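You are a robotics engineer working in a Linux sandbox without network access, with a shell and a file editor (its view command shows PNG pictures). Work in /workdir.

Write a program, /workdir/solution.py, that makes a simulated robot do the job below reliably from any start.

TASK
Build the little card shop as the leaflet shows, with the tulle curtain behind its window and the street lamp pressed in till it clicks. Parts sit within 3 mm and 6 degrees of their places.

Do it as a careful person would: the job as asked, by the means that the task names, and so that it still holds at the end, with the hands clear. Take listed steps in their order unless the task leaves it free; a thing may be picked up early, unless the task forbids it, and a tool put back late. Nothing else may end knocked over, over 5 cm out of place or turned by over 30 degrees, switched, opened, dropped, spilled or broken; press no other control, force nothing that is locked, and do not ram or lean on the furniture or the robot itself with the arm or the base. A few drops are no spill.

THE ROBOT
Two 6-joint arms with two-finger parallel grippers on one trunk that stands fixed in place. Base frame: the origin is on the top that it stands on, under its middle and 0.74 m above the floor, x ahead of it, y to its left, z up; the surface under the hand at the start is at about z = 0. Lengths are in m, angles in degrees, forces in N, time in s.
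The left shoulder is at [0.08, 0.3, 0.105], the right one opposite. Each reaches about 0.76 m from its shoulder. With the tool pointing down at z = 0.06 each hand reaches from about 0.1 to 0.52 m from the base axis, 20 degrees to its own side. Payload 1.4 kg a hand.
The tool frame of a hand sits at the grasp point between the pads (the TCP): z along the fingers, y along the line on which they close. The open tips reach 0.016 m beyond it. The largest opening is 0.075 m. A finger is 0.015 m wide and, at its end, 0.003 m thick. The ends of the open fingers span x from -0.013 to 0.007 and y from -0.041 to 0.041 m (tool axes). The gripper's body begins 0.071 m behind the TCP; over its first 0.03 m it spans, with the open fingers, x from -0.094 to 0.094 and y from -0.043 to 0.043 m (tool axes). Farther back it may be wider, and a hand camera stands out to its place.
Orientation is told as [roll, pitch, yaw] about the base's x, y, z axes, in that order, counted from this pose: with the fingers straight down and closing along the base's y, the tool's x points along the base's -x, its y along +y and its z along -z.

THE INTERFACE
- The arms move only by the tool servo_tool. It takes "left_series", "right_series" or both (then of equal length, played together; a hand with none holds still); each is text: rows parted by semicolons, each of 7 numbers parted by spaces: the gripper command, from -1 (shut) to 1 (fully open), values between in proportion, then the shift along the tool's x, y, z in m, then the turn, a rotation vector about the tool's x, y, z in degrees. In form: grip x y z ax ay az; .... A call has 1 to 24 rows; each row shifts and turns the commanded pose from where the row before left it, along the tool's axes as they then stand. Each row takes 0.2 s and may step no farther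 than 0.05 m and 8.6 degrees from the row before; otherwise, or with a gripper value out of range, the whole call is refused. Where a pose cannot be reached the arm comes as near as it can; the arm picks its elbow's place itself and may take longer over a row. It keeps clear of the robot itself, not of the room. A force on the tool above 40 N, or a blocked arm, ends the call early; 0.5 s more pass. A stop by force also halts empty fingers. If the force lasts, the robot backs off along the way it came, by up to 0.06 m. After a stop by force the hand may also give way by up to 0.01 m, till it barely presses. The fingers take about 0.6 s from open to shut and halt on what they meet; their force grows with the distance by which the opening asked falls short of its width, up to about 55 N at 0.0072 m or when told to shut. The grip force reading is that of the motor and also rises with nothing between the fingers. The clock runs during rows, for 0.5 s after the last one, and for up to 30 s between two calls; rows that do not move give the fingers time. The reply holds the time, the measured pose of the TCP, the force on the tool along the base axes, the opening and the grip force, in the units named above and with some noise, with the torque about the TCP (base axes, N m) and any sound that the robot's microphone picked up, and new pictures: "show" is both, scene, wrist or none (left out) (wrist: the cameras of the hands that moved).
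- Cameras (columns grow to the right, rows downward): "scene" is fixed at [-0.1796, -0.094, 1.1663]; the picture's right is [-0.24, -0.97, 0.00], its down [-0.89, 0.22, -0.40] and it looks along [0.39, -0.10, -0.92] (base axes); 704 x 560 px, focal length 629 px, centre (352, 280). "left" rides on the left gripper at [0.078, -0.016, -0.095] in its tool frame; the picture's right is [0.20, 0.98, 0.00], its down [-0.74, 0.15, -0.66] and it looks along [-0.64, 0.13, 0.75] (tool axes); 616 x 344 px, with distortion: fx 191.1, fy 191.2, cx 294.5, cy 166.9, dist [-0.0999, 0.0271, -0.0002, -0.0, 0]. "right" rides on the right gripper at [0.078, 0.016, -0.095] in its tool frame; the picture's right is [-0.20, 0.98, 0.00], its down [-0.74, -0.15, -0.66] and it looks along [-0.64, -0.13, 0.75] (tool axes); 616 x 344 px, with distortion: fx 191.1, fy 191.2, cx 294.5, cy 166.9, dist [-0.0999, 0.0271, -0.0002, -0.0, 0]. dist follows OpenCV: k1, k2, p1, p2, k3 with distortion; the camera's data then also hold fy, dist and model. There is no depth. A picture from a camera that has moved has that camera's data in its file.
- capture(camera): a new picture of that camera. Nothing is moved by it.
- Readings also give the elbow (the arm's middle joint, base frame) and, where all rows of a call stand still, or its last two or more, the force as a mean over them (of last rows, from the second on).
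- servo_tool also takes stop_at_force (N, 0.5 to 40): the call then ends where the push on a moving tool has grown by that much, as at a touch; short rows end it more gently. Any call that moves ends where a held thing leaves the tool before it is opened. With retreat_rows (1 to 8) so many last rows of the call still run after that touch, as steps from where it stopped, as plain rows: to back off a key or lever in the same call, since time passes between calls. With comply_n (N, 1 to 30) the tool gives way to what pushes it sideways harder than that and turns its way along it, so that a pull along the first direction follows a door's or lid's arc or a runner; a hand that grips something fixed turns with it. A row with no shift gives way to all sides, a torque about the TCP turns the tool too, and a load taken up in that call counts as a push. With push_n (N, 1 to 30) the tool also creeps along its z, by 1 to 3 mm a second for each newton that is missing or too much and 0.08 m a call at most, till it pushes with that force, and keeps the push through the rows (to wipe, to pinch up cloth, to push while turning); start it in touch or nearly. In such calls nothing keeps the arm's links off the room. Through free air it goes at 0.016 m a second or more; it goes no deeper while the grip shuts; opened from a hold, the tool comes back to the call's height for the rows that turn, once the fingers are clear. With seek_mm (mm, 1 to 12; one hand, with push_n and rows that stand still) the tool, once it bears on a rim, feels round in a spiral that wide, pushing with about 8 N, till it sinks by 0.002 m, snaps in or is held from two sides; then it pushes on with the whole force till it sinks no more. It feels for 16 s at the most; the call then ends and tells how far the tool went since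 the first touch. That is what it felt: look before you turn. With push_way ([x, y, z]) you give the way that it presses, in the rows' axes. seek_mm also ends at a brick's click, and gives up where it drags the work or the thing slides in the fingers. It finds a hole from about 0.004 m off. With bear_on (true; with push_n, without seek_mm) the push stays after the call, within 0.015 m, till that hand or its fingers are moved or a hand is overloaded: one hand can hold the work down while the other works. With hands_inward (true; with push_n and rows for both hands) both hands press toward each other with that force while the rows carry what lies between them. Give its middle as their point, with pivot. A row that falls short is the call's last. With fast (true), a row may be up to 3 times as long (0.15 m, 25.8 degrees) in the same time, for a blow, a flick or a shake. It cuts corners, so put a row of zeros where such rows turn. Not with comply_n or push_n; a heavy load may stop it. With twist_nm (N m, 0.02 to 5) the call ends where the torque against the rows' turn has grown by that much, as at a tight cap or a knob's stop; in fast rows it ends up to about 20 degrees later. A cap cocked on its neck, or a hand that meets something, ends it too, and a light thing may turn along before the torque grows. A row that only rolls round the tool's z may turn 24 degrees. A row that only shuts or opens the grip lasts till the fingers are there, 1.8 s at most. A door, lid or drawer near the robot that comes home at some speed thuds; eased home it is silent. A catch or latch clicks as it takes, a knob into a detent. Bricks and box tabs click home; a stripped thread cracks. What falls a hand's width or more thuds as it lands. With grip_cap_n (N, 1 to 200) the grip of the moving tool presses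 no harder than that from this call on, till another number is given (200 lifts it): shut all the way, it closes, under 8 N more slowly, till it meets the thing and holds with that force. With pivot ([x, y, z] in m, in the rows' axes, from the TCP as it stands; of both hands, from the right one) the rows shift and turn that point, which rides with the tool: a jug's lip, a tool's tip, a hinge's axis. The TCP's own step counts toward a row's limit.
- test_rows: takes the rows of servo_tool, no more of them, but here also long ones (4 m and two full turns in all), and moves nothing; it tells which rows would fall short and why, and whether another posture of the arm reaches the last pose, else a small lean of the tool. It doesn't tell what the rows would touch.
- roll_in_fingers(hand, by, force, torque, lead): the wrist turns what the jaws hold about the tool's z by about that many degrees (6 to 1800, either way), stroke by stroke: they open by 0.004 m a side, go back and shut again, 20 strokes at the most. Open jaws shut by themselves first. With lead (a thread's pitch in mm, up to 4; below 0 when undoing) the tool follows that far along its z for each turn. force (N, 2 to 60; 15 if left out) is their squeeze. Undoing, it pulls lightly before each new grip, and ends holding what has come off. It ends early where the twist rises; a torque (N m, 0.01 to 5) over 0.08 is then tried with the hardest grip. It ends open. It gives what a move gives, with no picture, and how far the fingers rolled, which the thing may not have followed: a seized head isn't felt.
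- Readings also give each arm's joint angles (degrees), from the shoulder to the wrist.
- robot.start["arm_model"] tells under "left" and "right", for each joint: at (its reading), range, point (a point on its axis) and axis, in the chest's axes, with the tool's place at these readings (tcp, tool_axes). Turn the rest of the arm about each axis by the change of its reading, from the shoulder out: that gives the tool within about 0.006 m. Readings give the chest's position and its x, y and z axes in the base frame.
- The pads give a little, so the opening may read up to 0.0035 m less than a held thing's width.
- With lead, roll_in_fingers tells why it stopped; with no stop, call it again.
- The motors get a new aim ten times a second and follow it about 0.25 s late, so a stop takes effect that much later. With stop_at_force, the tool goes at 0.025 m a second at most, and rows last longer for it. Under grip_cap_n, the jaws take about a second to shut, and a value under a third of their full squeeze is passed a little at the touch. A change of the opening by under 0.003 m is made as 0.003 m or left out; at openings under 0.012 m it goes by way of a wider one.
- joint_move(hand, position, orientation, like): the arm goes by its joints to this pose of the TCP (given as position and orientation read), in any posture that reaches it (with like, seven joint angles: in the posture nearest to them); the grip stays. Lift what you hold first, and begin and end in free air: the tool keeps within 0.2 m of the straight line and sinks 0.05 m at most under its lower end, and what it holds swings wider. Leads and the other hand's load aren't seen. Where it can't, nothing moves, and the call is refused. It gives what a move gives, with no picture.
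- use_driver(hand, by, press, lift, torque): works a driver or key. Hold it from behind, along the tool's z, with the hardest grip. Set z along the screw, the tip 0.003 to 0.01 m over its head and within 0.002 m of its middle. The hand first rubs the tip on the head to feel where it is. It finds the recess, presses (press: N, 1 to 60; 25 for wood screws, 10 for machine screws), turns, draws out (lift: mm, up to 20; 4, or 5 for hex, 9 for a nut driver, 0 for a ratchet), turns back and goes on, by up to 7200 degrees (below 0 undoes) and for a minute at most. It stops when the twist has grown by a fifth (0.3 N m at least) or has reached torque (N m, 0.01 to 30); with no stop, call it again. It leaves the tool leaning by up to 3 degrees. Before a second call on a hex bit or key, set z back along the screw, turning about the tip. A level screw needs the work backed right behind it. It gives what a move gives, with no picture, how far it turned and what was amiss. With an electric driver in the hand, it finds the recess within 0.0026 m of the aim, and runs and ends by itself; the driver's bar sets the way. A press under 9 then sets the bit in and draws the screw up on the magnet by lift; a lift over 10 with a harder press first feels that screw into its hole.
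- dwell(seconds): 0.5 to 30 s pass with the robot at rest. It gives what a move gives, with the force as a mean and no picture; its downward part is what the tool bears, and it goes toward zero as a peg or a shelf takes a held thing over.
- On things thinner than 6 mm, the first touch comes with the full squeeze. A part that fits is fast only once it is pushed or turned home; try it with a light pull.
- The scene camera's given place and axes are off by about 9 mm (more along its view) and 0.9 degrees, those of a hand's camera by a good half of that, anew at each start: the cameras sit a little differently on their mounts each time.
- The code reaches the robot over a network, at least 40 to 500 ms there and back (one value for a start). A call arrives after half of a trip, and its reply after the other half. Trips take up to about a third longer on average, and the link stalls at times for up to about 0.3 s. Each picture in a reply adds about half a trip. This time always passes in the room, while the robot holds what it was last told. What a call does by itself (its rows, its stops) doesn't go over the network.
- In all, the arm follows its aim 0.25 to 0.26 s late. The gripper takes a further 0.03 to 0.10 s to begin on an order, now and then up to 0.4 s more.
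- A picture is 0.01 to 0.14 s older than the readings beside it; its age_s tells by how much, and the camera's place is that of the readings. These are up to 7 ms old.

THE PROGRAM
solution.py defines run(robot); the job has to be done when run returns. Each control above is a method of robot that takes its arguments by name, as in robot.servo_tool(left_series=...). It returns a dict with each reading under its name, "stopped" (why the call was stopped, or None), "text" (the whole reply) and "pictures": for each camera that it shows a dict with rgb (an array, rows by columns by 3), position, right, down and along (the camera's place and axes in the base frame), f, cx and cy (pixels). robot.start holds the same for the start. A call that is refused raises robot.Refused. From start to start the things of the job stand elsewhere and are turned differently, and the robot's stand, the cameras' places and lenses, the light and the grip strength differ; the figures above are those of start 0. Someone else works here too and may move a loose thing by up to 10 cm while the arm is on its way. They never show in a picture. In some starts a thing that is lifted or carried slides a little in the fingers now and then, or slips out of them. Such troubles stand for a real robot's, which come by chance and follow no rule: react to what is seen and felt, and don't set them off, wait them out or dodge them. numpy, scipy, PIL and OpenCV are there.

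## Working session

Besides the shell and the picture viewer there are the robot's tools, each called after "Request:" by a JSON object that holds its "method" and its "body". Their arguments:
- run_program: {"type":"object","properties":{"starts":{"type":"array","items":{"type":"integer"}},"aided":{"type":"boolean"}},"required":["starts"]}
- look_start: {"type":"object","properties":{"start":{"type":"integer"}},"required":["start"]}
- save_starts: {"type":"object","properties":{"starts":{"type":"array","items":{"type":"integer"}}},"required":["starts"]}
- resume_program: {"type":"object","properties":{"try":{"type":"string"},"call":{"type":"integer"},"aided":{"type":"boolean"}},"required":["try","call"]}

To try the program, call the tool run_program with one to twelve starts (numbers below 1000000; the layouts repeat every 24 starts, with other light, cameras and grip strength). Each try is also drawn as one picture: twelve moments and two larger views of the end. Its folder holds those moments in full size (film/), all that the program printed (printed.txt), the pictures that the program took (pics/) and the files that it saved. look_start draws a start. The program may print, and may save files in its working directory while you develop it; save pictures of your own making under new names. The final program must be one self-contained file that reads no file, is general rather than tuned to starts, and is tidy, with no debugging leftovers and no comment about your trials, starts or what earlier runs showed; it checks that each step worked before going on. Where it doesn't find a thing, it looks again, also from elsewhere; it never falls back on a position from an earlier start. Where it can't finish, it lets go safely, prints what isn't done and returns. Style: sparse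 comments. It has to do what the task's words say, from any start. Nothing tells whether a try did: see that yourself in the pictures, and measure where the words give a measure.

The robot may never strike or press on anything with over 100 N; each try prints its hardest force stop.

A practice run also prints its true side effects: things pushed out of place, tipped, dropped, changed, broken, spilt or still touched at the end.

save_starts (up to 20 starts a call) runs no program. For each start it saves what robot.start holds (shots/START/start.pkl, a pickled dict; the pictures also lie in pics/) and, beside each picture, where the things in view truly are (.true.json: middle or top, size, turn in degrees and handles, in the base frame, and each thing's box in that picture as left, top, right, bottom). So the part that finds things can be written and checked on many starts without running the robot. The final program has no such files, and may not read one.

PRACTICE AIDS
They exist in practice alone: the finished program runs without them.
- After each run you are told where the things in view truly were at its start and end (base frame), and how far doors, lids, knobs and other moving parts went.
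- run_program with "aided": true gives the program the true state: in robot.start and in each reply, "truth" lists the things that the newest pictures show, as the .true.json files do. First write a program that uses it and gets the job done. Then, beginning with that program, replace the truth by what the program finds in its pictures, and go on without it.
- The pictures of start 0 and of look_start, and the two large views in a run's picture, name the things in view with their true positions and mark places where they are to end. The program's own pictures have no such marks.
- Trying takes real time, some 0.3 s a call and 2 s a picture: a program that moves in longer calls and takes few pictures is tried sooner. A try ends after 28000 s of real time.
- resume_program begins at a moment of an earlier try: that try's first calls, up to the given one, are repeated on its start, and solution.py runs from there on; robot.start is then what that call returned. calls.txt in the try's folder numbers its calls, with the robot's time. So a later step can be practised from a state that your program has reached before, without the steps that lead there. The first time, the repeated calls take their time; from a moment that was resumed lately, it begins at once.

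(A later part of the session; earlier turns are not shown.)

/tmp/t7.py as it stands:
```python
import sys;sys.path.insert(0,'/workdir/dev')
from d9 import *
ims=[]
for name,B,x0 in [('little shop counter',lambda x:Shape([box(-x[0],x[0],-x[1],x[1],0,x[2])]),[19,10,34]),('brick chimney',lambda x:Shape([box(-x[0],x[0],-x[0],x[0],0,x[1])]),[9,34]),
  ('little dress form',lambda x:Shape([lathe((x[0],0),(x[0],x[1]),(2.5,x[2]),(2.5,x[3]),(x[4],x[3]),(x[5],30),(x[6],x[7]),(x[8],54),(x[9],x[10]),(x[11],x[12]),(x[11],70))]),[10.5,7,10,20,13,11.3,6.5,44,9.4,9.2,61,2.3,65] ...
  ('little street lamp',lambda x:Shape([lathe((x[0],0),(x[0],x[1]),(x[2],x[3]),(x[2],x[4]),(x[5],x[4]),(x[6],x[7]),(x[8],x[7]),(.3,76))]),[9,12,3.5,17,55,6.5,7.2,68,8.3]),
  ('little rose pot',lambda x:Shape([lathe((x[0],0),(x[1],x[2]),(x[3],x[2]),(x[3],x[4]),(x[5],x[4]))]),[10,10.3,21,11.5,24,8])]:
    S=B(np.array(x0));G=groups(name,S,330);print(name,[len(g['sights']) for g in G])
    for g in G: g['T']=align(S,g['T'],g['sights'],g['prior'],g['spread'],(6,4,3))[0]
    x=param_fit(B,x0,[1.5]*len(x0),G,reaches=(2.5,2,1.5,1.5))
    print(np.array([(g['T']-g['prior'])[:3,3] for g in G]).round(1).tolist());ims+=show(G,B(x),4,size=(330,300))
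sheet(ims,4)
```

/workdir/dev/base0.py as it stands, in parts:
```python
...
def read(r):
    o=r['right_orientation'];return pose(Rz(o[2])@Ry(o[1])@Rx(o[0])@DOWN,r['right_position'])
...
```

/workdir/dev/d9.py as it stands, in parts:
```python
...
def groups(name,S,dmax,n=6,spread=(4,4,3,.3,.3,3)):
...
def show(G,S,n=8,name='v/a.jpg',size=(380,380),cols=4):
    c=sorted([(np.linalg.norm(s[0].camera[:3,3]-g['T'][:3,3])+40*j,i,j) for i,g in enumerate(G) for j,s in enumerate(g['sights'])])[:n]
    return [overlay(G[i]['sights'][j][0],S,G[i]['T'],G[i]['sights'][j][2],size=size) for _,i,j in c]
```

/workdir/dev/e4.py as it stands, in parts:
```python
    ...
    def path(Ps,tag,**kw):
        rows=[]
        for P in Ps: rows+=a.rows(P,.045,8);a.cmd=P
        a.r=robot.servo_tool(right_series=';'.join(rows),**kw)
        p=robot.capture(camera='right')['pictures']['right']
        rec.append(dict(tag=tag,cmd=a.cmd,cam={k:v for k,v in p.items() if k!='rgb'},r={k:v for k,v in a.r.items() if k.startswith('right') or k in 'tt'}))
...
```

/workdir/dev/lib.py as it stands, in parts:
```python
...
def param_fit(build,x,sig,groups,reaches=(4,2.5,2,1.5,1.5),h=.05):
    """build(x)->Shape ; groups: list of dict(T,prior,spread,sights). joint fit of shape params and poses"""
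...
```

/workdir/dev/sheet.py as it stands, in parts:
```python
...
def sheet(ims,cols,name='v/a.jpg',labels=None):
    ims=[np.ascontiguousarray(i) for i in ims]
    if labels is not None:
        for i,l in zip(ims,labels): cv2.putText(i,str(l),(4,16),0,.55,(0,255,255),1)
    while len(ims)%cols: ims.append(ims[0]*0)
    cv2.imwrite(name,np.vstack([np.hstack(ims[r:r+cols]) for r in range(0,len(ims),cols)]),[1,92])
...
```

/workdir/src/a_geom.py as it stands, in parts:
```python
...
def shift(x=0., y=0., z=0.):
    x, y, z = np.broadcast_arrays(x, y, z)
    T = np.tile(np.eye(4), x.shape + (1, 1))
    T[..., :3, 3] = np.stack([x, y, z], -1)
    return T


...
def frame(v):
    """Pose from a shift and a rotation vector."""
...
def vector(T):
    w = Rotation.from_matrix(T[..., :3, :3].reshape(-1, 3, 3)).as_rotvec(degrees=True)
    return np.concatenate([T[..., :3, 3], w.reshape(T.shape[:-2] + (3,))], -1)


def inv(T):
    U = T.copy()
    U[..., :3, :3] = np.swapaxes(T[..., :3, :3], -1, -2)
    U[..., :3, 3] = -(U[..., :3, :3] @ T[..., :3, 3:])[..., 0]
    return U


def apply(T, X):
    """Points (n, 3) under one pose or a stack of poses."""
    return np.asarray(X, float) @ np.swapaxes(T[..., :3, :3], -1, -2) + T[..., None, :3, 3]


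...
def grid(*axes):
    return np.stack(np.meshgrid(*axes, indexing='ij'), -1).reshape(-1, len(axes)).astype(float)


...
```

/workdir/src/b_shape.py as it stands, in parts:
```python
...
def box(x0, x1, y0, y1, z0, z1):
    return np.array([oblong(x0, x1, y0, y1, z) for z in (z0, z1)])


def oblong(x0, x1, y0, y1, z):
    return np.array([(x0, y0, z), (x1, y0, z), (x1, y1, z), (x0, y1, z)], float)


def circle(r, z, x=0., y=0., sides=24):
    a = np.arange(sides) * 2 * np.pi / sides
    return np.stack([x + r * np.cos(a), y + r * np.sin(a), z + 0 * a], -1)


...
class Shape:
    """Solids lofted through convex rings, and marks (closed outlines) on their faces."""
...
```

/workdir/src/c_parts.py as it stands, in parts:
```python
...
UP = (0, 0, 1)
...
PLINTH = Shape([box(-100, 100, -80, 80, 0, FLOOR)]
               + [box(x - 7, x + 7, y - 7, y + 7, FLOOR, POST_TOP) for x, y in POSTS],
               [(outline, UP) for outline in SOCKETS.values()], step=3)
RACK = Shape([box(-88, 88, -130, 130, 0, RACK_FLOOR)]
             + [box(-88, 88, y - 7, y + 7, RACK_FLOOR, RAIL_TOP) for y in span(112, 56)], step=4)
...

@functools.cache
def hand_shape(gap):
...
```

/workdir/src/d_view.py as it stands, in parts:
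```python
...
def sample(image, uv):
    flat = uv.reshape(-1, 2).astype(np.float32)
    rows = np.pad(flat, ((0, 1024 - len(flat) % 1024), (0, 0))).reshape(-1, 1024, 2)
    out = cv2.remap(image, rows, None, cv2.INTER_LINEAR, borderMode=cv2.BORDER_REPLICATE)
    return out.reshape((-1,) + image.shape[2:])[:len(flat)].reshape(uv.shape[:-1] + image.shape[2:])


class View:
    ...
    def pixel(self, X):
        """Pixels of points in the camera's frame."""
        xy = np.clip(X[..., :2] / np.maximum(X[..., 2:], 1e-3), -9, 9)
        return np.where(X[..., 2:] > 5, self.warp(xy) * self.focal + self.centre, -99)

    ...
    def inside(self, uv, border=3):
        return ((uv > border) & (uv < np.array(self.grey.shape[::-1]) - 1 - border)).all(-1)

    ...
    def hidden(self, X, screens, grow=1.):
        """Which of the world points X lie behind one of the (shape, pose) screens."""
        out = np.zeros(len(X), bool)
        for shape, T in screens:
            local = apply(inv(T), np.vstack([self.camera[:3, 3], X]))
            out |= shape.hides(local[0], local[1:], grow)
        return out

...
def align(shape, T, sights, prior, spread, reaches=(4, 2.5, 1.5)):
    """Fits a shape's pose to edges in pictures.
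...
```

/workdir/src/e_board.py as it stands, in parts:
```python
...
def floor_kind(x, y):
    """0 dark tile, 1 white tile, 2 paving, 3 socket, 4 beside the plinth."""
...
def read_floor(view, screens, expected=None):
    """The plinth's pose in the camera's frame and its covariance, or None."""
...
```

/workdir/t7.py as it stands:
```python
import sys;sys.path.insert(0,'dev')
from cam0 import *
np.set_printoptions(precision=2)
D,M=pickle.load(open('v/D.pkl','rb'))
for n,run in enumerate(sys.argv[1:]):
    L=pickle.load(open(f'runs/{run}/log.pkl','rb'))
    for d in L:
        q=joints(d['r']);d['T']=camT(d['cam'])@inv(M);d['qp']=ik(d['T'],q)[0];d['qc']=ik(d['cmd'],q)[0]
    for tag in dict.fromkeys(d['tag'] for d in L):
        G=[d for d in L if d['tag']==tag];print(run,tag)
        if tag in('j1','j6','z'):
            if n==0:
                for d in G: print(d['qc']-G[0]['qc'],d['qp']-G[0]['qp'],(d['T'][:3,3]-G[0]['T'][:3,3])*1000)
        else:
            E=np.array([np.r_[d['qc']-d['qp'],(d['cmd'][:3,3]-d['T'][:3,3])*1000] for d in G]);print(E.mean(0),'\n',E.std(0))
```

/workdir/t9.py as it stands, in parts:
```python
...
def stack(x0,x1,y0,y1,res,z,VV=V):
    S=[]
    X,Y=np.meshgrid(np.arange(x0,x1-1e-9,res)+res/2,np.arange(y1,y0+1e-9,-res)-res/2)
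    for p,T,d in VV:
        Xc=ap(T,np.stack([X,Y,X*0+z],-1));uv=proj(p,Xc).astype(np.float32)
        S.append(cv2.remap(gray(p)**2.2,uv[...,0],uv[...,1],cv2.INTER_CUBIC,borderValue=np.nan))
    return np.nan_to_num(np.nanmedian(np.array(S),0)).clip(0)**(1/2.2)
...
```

View /workdir/v/a.jpg

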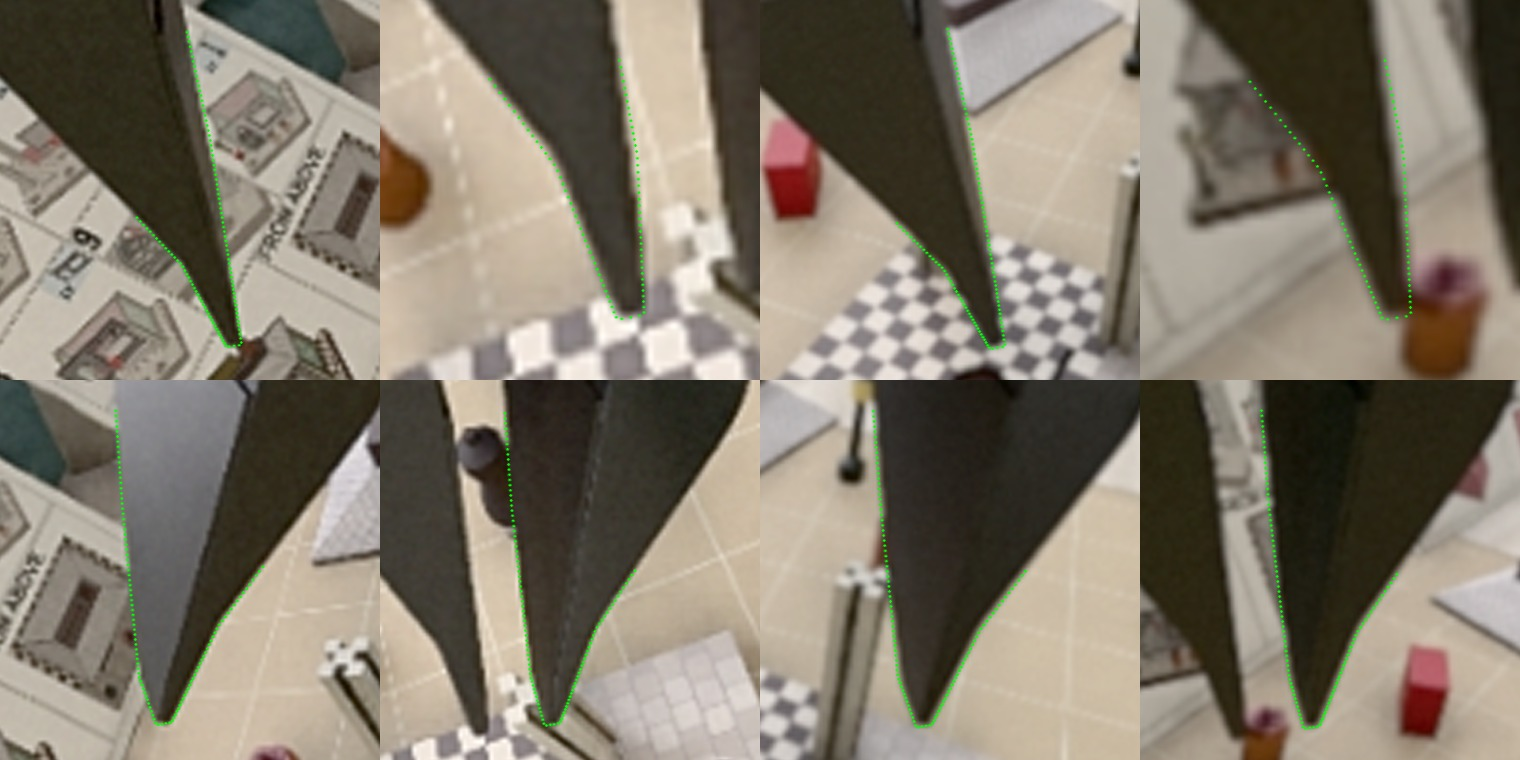

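```bash
cd /workdir; python - <<'E'
s=open('src/c_parts.py').read()
a=s.index('@functools.cache')
s=s[:a]+'''CAMERA = Shape([box(-10, 100, -5, 38, -140, -85)], step=8)


@functools.cache
def hand_shape(gap):
    """The fingers at an opening and the gripper's body, in the tool's frame."""
    sections = [(-60, -90, 23), (-48, -68, 23), (-25, -41, 12.5), (-11, -26, 7.5), (15, -7, 3)]
    fingers = [np.array([oblong(back, 6, *sorted([side * gap / 2, side * (gap / 2 + thick)]), z)
                         for z, back, thick in sections]) for side in (1, -1)]
    return Shape(fingers + [box(-96, 10, -45, 45, -92, -58), box(-80, -10, -35, 35, -200, -92)], step=3)
'''
open('src/c_parts.py','w').write(s)
E
python /tmp/t7.py
```

```text
009_start7 j1 0.39 [] [ 5.19 -2.56]
009_start2 j1 -2.15 [] [-9.43  2.69]
009_start12 j1 -1.36 [] [ 9.98 -2.77]
009_start9 j1 -1.41 [] [-3.38  3.  ]
little shop counter [5, 6, 3, 6]
support 0.70 x [18.71  9.77 33.62] 
   sd [0.04 0.04 0.16]
[[-2.0, 1.3, 1.3], [2.6, 3.9, 0.8], [1.3, -1.2, 1.7], [4.2, 0.4, 0.6]]
brick chimney [6, 5, 4]
support 0.66 x [ 8.85 33.98] 
   sd [0.03 0.23]
[[5.3, -2.3, -0.0], [-0.1, -0.6, 2.0], [3.9, -2.3, 0.5]]
little dress form [6, 6, 6, 4]
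support 0.52 x [10.59  0.39 10.   19.28 13.15 11.35  7.23 42.33  9.71  9.55 60.59  2.51 64.04] 
   sd [0.06 0.17 1.5  0.2  0.04 0.09 0.12 0.49 0.06 0.04 0.15 0.08 0.31]
[[-1.4, 0.4, -0.1], [-3.2, -3.9, 0.6], [1.7, 0.0, 0.6], [-1.6, 6.4, 0.0]]
little street lamp [6, 5, 4, 6]
support 0.51 x [ 9.01 11.99  3.82 16.75 54.73  6.17  7.57 68.07  8.6 ] 
   sd [0.04 0.18 0.04 0.37 0.22 0.12 0.16 0.15 0.06]
[[-2.9, 0.4, 0.3], [2.4, -0.8, 2.3], [1.6, -1.9, 2.4], [6.6, -0.2, 1.8]]
little rose pot [6, 6, 5, 6, 4, 6]
support 0.40 x [ 9.78 10.99 22.85 11.7  23.09  8.01] 
   sd [0.12 0.18 0.33 0.05 0.28 1.5 ]
[[-0.2, -0.4, 1.5], [-0.0, -1.3, 1.1], [0.3, 5.2, 0.7], [1.7, -1.4, 1.2], [1.1, 0.5, 2.7], [0.7, 1.7, 1.6]]
```

View /workdir/v/a.jpg

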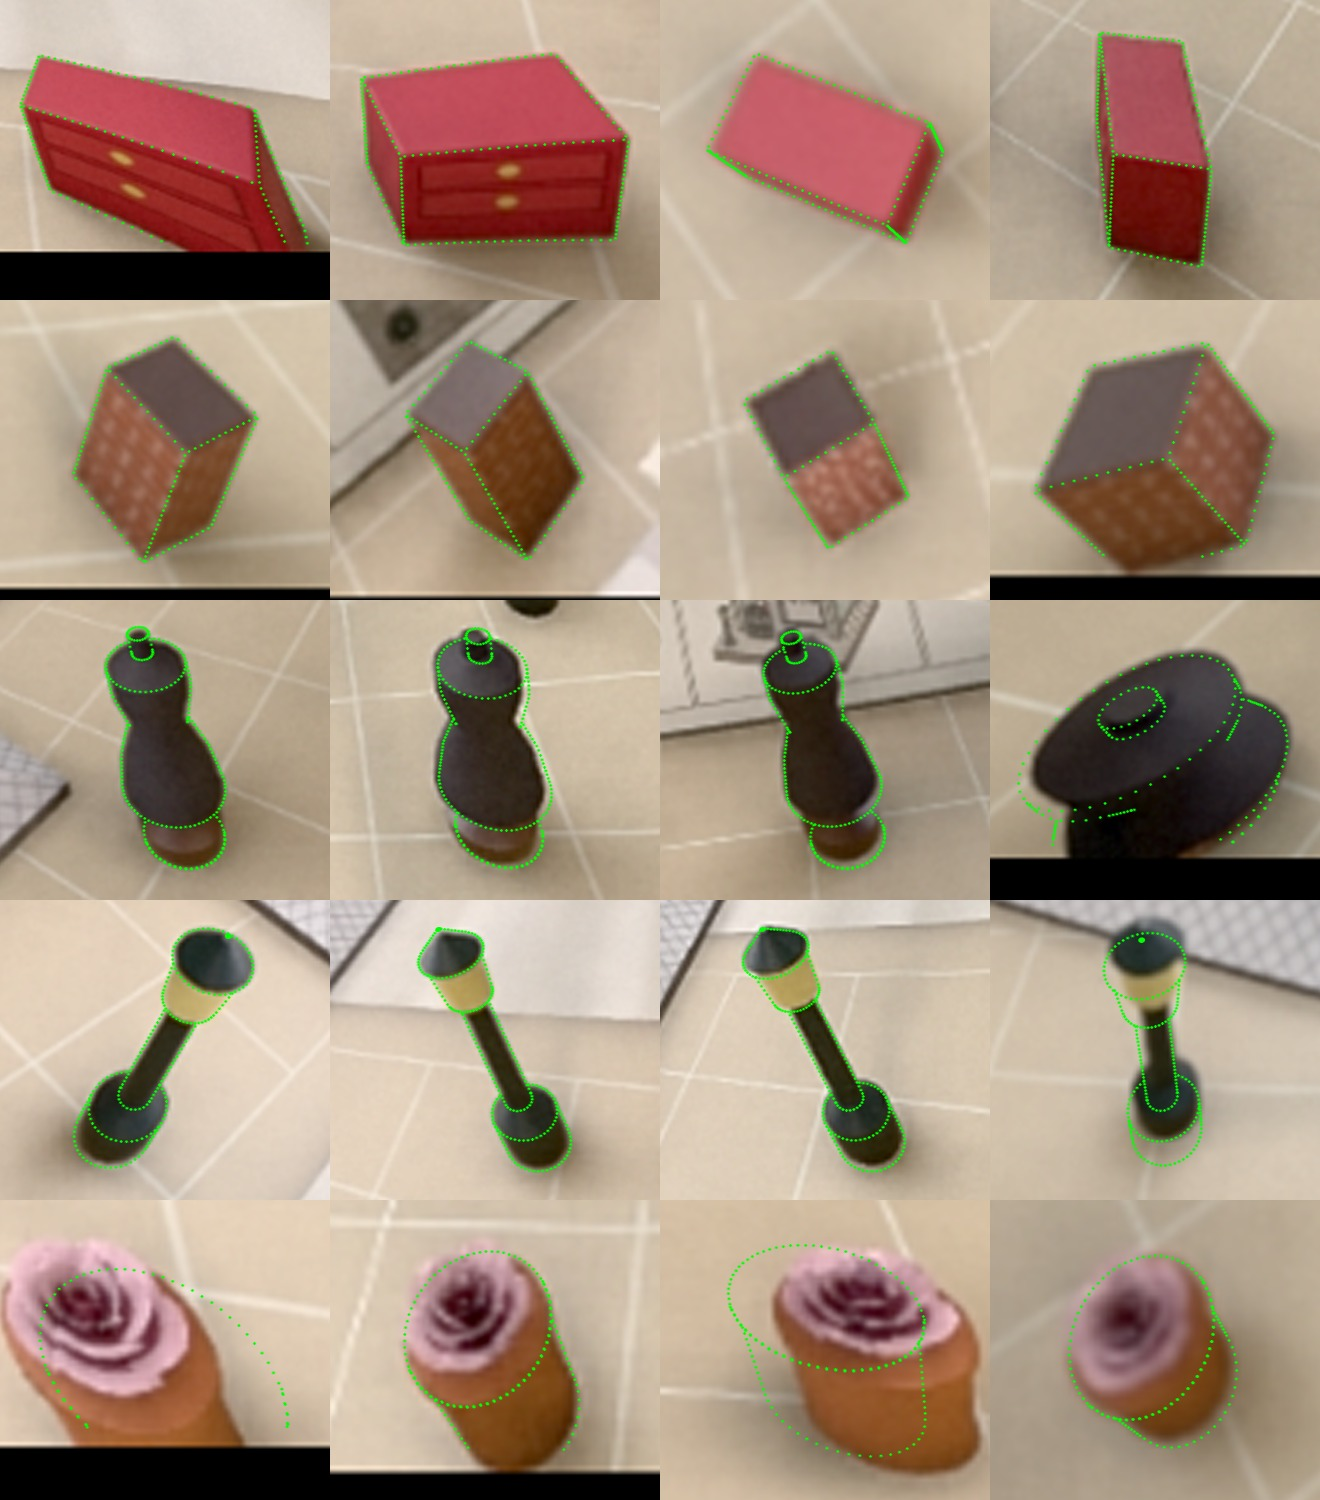

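```bash
cd /workdir; cat > /tmp/t8.py <<'E'
import sys;sys.path.insert(0,'/workdir/dev')
from d9 import *
def rect(v,T,x0,x1,y0,y1,S,z,vert=False):
    X,Y=np.meshgrid(np.arange(x0,x1,1/S),np.arange(y1,y0,-1/S));P=np.stack([X,X*0+z,Y] if vert else [X,Y,X*0+z],-1)
    u=v.pixel(apply(inv(v.camera)@T,P.reshape(-1,3))).reshape(X.shape+(2,)).astype(np.float32)
    im=cv2.remap((255*(v.rgb[...,::-1]/255)**.8).astype(np.uint8),u,None,cv2.INTER_CUBIC)
    for x in range(-140,141,10):
        a=int((x-x0)*S);cv2.line(im,(a,0),(a,6 if x%50 else 14),(0,0,255));b=int((y1-x)*S);cv2.line(im,(0,b),(6 if x%50 else 14,b),(0,0,255))
    return im
if __name__=='__main__':
  ims=[]
  for run in ['009_start7','009_start9']:
    V,tr,A=DATA[run];T=tr['lattice roof'][0];vs=[v for v in V if v.tag=='lattice roof']
    ims.append(rect(vs[0],T,-95,95,-65,65,4,46));ims.append(rect(vs[0],T,-95,95,-65,65,4,4))
  a=np.vstack([np.hstack(ims[:2]),np.hstack(ims[2:])]);ims=[]
  for run in ['009_start7','009_start12']:
    V,tr,A=DATA[run];print(tr.keys())
    T=tr['striped rear wall'][0]@shift(0,-112,-6)
    for k in tr:
        for U in tr[k]:
            if abs(U[2,3]-6)<.1: print(k,vector(inv(T)@U)[[0,1,5]])
    vs=sorted(V,key=lambda v:np.linalg.norm(v.camera[:2,3]-T[:2,3])+500*(1-v.inside(v.pixel(apply(inv(v.camera)@T,RACK.corners))).mean()))
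    ims+=[np.pad(rect(vs[k],T,-100,100,-140,140,1.9,18),((0,0),(0,0),(0,0))) for k in range(2)]
  cv2.imwrite('v/a.jpg',np.vstack([a,np.hstack(ims)]))
E
python /tmp/t8.py
```

```text
009_start7 j1 0.39 [] [ 5.19 -2.56]
009_start2 j1 -2.15 [] [-9.43  2.69]
009_start12 j1 -1.36 [] [ 9.98 -2.77]
009_start9 j1 -1.41 [] [-3.38  3.  ]
dict_keys(['shop plinth', 'striped rear wall', 'short side wall', 'shop front wall', 'tulle curtain', 'arched gate', 'little dress form', 'little shop counter', 'little rose pot', 'lattice roof', 'roof sign', 'brick chimney', 'little street lamp', 'blue house page'])
striped rear wall [  0. 112.   0.]
short side wall [ 40. -56.   0.]
short side wall [-40.   0.   0.]
shop front wall [ 0. 56.  0.]
tulle curtain [  40. -112.    0.]
arched gate [ -50. -114.    0.]
roof sign [-45. -58.   0.]
dict_keys(['shop plinth', 'striped rear wall', 'short side wall', 'shop front wall', 'tulle curtain', 'arched gate', 'little dress form', 'little shop counter', 'little rose pot', 'lattice roof', 'roof sign', 'brick chimney', 'little street lamp', 'blue house page'])
striped rear wall [  0. 112.   0.]
short side wall [ 40.72 -55.85   0.  ]
short side wall [-39.99   0.58   0.  ]
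shop front wall [ 0.3  55.91  0.  ]
tulle curtain [  41.02 -111.94    0.  ]
arched gate [ -48.99 -113.8     0.  ]
roof sign [-44.19 -57.69   0.  ]
```

View /workdir/v/a.jpg

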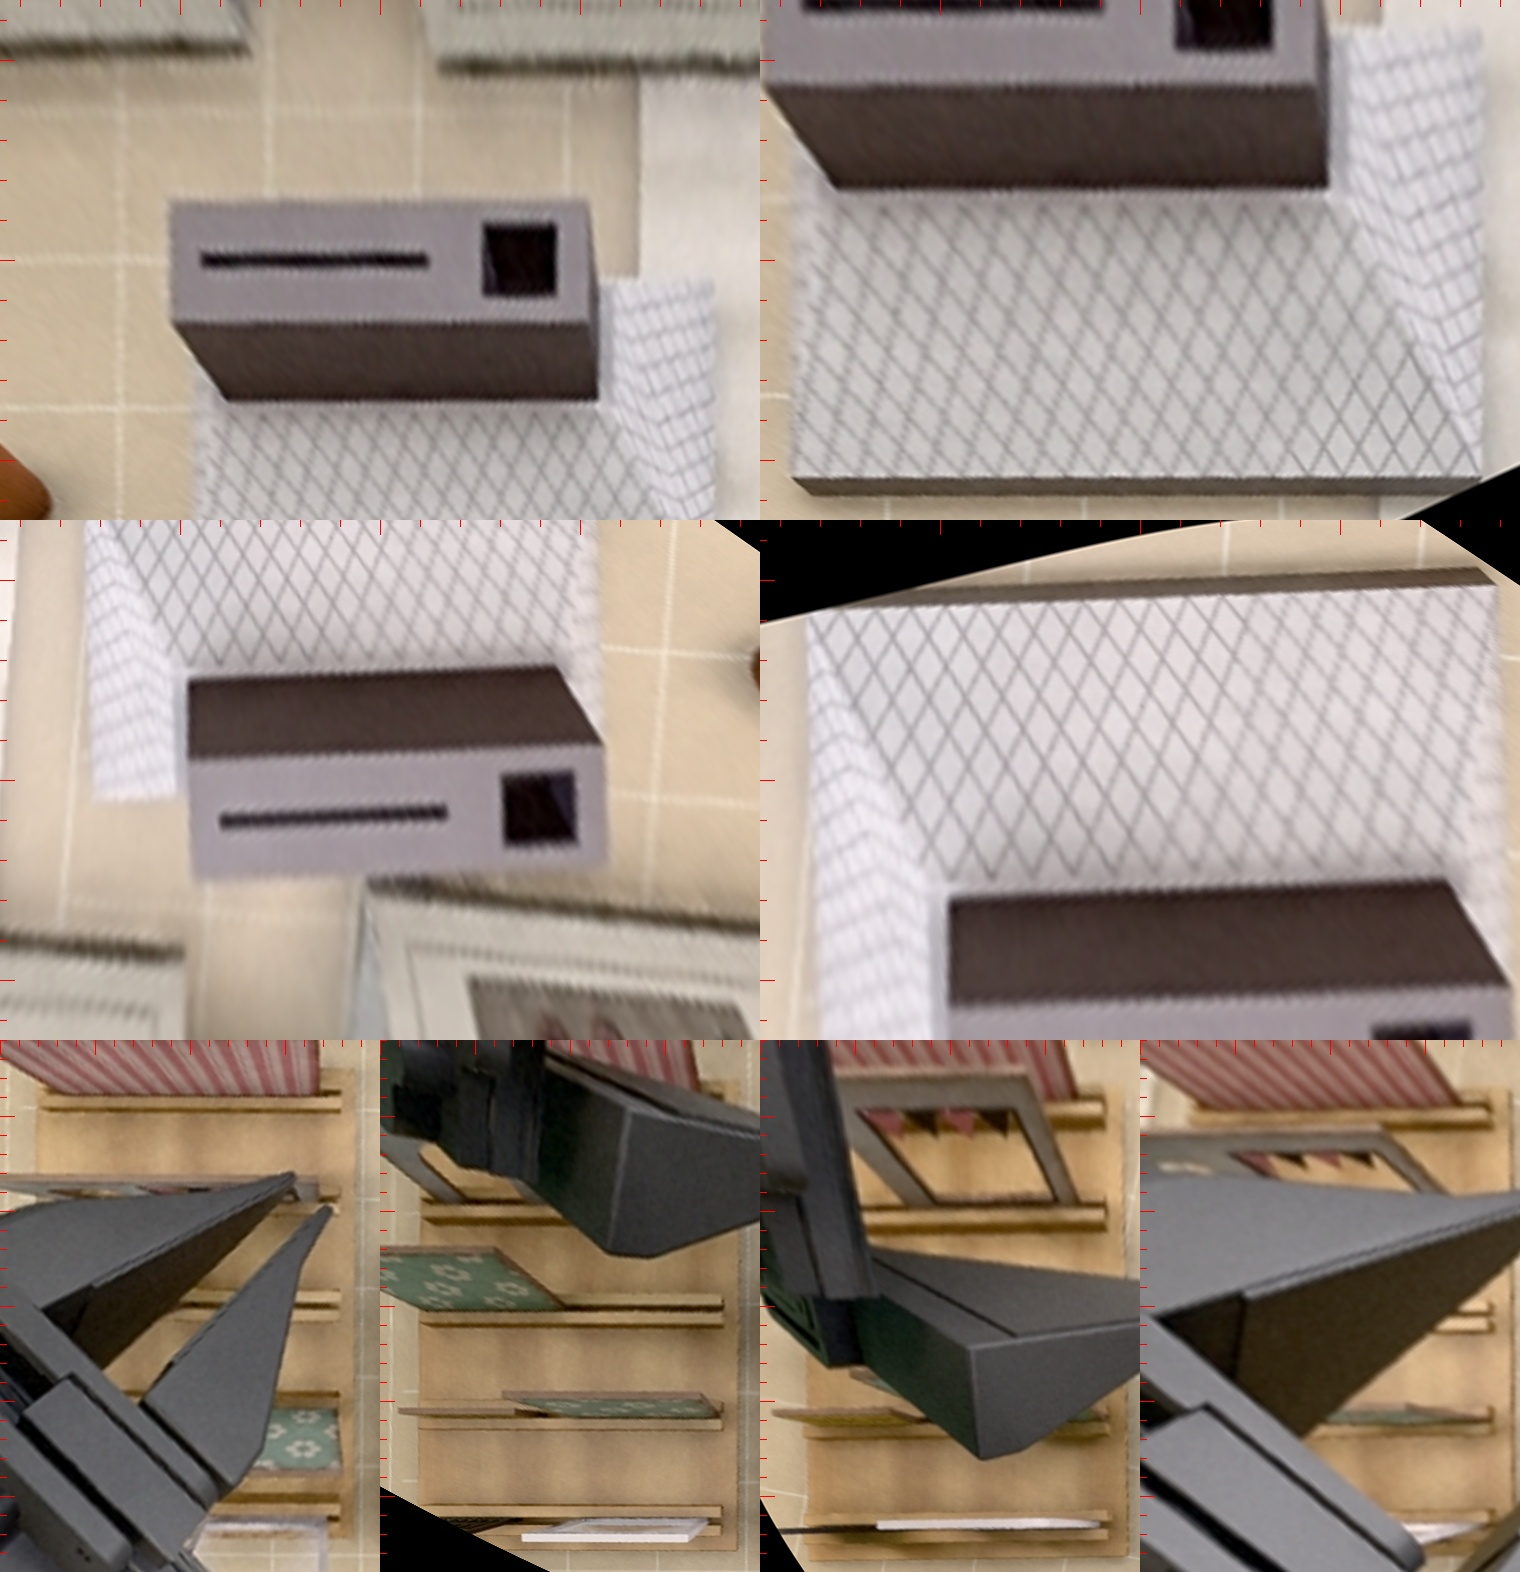

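```bash
cd /workdir; cat >> dev/d9.py <<'E'
def split(G,S,spread=(1.5,1.5,1,.2,.2,.5)):
    out=[]
    for g in G:
        T=align(S,g['T'],g['sights'],g['prior'],g['spread'],(8,6,4,3,2))[0]
        for s in g['sights']: out.append(dict(T=align(S,T,[s],T,spread,(4,3,2))[0],prior=T,spread=spread,sights=[s]))
    return out
E
cat > /tmp/t9.py <<'E'
import sys;sys.path.insert(0,'/workdir/dev')
from d9 import *
B=lambda x:Shape([np.array([oblong(-x[0],x[0],-x[1],x[1],0),oblong(-x[0],x[0],-x[1],x[1],x[2]),oblong(-x[3],x[3],-x[4],x[4],x[5])]),box(-x[6],x[6],-x[7],x[7],x[5],x[13])],[(oblong(x[8],x[9],-x[10],x[10],x[13]),UP),(oblong(x[11]-x[12],x[11]+x[12],-x[12],x[12],x[13]),UP)],step=2)
x0=[85,55,5,55,17,30,52,15,-44.5,12.5,1.8,35,9.4,46];S=B(np.array(x0));G=split(groups('lattice roof',S,330,n=4,spread=(5,5,3,.5,.5,3)),S);print(len(G))
x=param_fit(B,x0,[1,1,2,3,3,3,1,1,1,1,1,1,1,.1],G,reaches=(4,3,2.5,2,1.5,1.5));ims=show(G,B(x),2,size=(760,420))
def B(x):
    m=[oblong(x[0]-x[2],x[0]+x[2],x[1]-x[3],x[1]+x[3],16),circle(x[6],16,x[4],x[5]),oblong(x[7]-x[9],x[7]+x[9],x[8]-x[10],x[8]+x[10],16),oblong(x[11]-x[13],x[11]+x[13],x[12]-x[14],x[12]+x[14],16),circle(x[18],16,x[15],x[17]),circle(x[18],16,x[16],x[17]),circle(x[21],16,x[19],x[20])]
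    S=Shape([box(-x[22],x[22],-x[23],x[23],0,16)]+[box(a-x[27],a+x[27],b-x[27],b+x[27],16,x[28]) for a in (-x[24],x[24]) for b in x[25:27]],[(o,UP) for o in m],step=2);return S
x0=[-34,34,19.4,10.4,26,14,10.9,26,-8,33.4,1.7,-38,-39,20.4,1.7,6,46,-58,10.2,-80,-60,9.3,100,80,72,-22,62,7,101];G=[]
for run,(V,tr,A) in DATA.items():
    for v in V:
        b=read_floor(v,[v.fingers])
        if b and np.linalg.norm(b[0][:3,3])<230 and np.sqrt(b[1][3,3]+b[1][4,4])<.25: G.append(dict(T=v.camera@b[0],prior=v.camera@b[0],spread=[.005]*6,sights=[(v,np.eye(4),[v.fingers])]))
print(len(G));x=param_fit(B,x0,[1]*len(x0),G,reaches=(2,1.5,1.5));ims+=show(G,B(x),2,size=(760,420));sheet(ims,2)
E
python /tmp/t9.py | tail -8
```

```text
009_start7 j1 0.39 [] [ 5.19 -2.56]
009_start2 j1 -2.15 [] [-9.43  2.69]
009_start12 j1 -1.36 [] [ 9.98 -2.77]
009_start9 j1 -1.41 [] [-3.38  3.  ]
16
support 0.76 x [ 85.    54.94   6.06  56.17  17.81  29.97  52.11  15.01 -44.71  12.63   2.13  34.94   9.56  46.18] 
   sd [0.1  0.07 0.04 0.11 0.17 0.07 0.07 0.04 0.27 0.27 0.05 0.1  0.06 0.06]
0Traceback (most recent call last):
  File "/tmp/t9.py", line 14, in <module>
    print(len(G));x=param_fit(B,x0,[1]*len(x0),G,reaches=(2,1.5,1.5));ims+=show(G,B(x),2,size=(760,420));sheet(ims,2)
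                    ~~~~~~~~~^^^^^^^^^^^^^^^^^^^^^^^^^^^^^^^^^^^^^^^^
  File "/workdir/dev/lib.py", line 34, in param_fit
    J=np.vstack(JJ);off,w0,ln=np.vstack(OO).T
    return _nx.concatenate(arrs, 0, dtype=dtype, casting=casting)
           ~~~~~~~~~~~~~~~^^^^^^^^^^^^^^^^^^^^^^^^^^^^^^^^^^^^^^^
ValueError: need at least one array to concatenate
```

```bash
cd /workdir; sed -i 's/np.linalg.norm(b\[0\]\[:3,3\])<230 and np.sqrt(b\[1\]\[3,3\]+b\[1\]\[4,4\])<.25/np.linalg.norm(b[0][:3,3])<290 and np.sqrt(b[1][3,3]+b[1][4,4])<.45/; s/spread=\[.005\]\*6/spread=[.01,.01,.1,.05,.05,.01]/' /tmp/t9.py; python /tmp/t9.py | tail -6
```

```text
support 0.76 x [ 85.    54.94   6.06  56.17  17.81  29.97  52.11  15.01 -44.71  12.63   2.13  34.94   9.56  46.18] 
   sd [0.1  0.07 0.04 0.11 0.17 0.07 0.07 0.04 0.27 0.27 0.05 0.1  0.06 0.06]
70
support 0.78 x [-34.01  34.02  19.53  10.53  25.98  14.02  11.56  24.94  -7.97  34.99   2.04 -38.09 -38.98  20.54   2.03   5.94  45.96 -57.95  10.49 -80.05 -59.97   9.5   99.88  79.87  72.03 -21.95  62.02
   6.88 100.78] 
   sd [0.03 0.02 0.03 0.02 0.03 0.03 0.02 0.06 0.01 0.06 0.01 0.05 0.02 0.05 0.02 0.02 0.03 0.02 0.01 0.03 0.03 0.02 0.01 0.01 0.01 0.01 0.02 0.01 0.02]
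```

View /workdir/v/a.jpg

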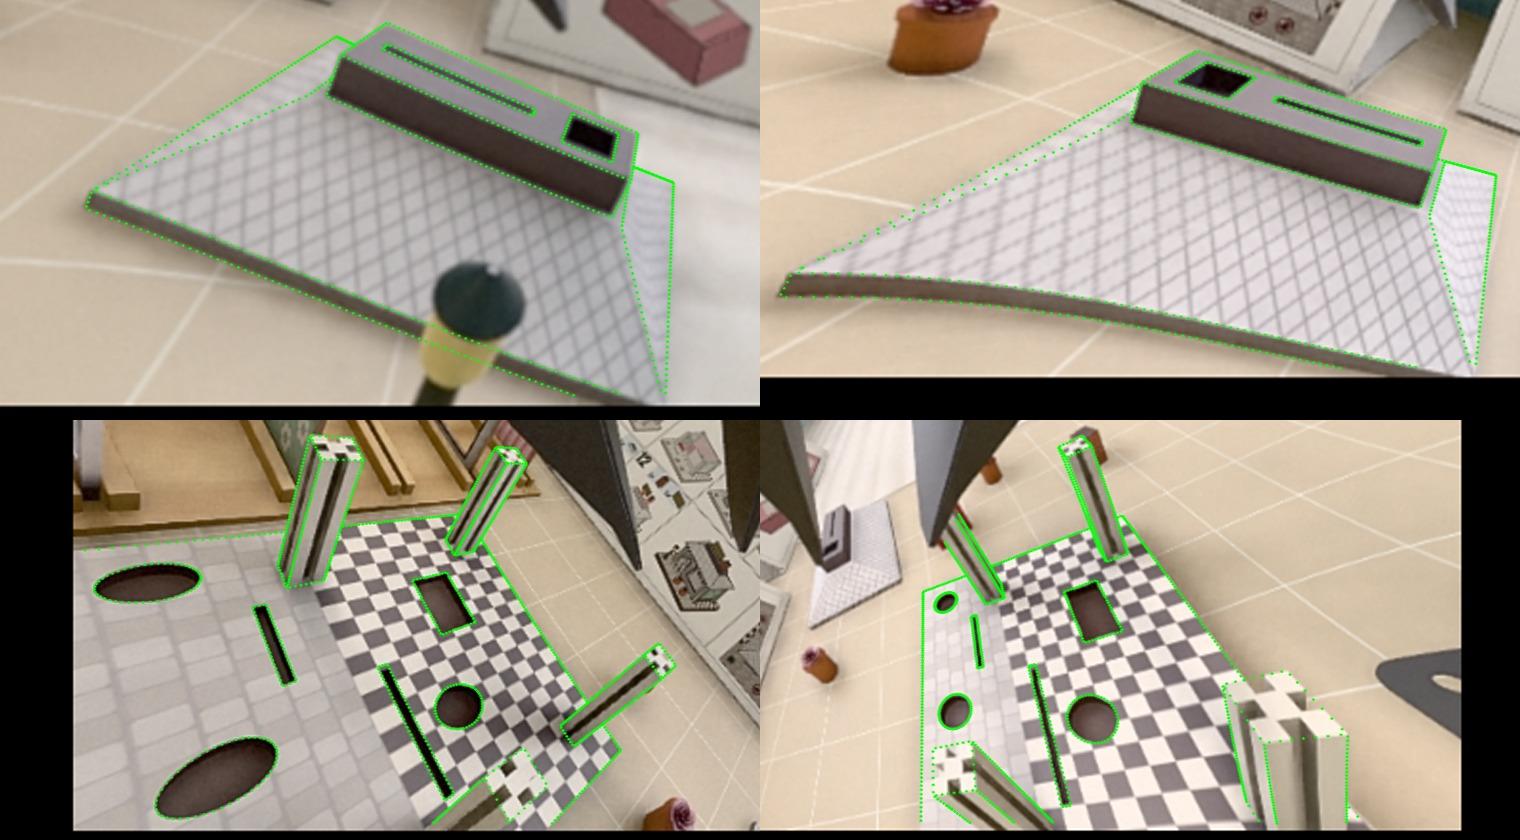

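```bash
cd /workdir; cat > /tmp/t10.py <<'E'
import sys;sys.path.insert(0,'/workdir/dev')
from d9 import *
for run,(V,tr,A) in DATA.items():
    P=tr['shop plinth'][0];W=[];K=[];MM=[]
    cells=grid(np.arange(-95,100,10),np.arange(-75,80,10),[16]);kind=floor_kind(*cells[:,:2].T)
    mat=grid(np.arange(0,480,20),np.arange(-700,-50,20),[0])
    for v in V[:40]:
        uv=v.pixel(apply(inv(v.camera)@P,cells));ok=v.inside(uv)&~v.hidden(apply(P,cells),[v.fingers,(PLINTH,P)],-.1);c=sample(v.rgb,uv)
        W.append(np.median(c[ok&(kind==1)],0));K.append(np.median(c[ok&(kind==0)],0))
        uv=v.pixel(apply(inv(v.camera),mat));ok=v.inside(uv)&~v.hidden(mat,[v.fingers,(PLINTH,P)]);MM.append(np.median(sample(v.rgb,uv)[ok],0))
    print(run,'white',np.mean(W,0),np.std(W,0),'dark',np.mean(K,0),'mat',np.mean(MM,0),np.std(MM,0))
    w=np.mean(W,0)
    for name,z in [('little shop counter',[12,34]),('brick chimney',[10,34]),('little dress form',[30,58]),('little street lamp',[35,58]),('little rose pot',[6,30]),('lattice roof',[33,46])]:
        o=''
        for zz in z:
            C=[]
            for T in tr[name]:
                for v in V:
                    X=apply(T,[[20 if 'roof' in name else 0,0,zz]]);uv=v.pixel(apply(inv(v.camera),X));d=X[0]-v.camera[:3,3]
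                    if v.inside(uv)[0] and np.linalg.norm(d)<330 and not v.hidden(X,[v.fingers,(PLINTH,P)],3)[0]: C.append(sample(v.rgb,uv)[0]/w)
            o+=' z%d n%d %s %s'%(zz,len(C),np.percentile(C,25,0),np.percentile(C,75,0))
        if run in('009_start7','009_start12'): print('   ',name[-7:],o)
V=DATA['009_start12'][0];sheet([v.rgb[::-1,::-1,::-1].astype(np.uint8) for v in V[-9:-3]],2)
E
python /tmp/t10.py | tail -n +5
```

```text
009_start7 white [229.48 215.98 202.56] [9.69 8.89 8.21] dark [102.28  91.3   91.65] mat [176.78 156.29 127.83] [12.24 13.71 15.72]
    counter  z12 n9 [0.55 0.11 0.15] [0.7  0.21 0.27] z34 n8 [0.64 0.16 0.23] [0.73 0.24 0.3 ]
    chimney  z10 n2 [0.44 0.26 0.17] [0.45 0.28 0.21] z34 n3 [0.28 0.22 0.21] [0.31 0.25 0.25]
    ss form  z30 n9 [0.11 0.08 0.05] [0.13 0.09 0.07] z58 n15 [0.19 0.18 0.19] [0.26 0.25 0.28]
    et lamp  z35 n8 [0.11 0.11 0.05] [0.14 0.14 0.1 ] z58 n9 [0.69 0.62 0.32] [0.77 0.69 0.41]
    ose pot  z6 n23 [0.35 0.18 0.04] [0.47 0.26 0.29] z30 n31 [0.2  0.05 0.08] [0.28 0.12 0.17]
    ce roof  z33 n6 [0.2  0.16 0.16] [0.46 0.44 0.5 ] z46 n6 [0.48 0.47 0.52] [0.59 0.59 0.65]
009_start2 white [222.95 210.88 199.17] [11.4  10.63  9.99] dark [97.23 87.6  88.42] mat [174.42 156.32 131.11] [10.55 10.88 11.32]
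009_start12 white [238.06 221.91 209.29] [11.64 11.81 11.37] dark [105.2   92.36  92.72] mat [188.94 165.82 136.62] [11.92 12.63 13.32]
    counter  z12 n3 [0.51 0.08 0.09] [0.55 0.1  0.12] z34 n4 [0.7  0.2  0.28] [0.74 0.25 0.31]
    chimney  z10 n8 [0.31 0.15 0.05] [0.35 0.2  0.07] z34 n10 [0.36 0.32 0.33] [0.41 0.37 0.39]
    ss form  z30 n11 [0.11 0.07 0.05] [0.14 0.1  0.07] z58 n17 [0.17 0.15 0.17] [0.21 0.2  0.21]
    et lamp  z35 n7 [0.12 0.11 0.05] [0.18 0.17 0.11] z58 n7 [0.66 0.59 0.3 ] [0.74 0.67 0.4 ]
    ose pot  z6 n8 [0.37 0.18 0.02] [0.51 0.29 0.18] z30 n14 [0.22 0.07 0.1 ] [0.36 0.18 0.24]
    ce roof  z33 n9 [0.15 0.12 0.11] [0.35 0.33 0.36] z46 n11 [0.46 0.46 0.5 ] [0.57 0.57 0.62]
009_start9 white [240.12 225.73 215.05] [10.67 12.31 12.23] dark [109.91  96.31  97.57] mat [194.32 171.57 144.42] [17.86 16.7  15.91]
```

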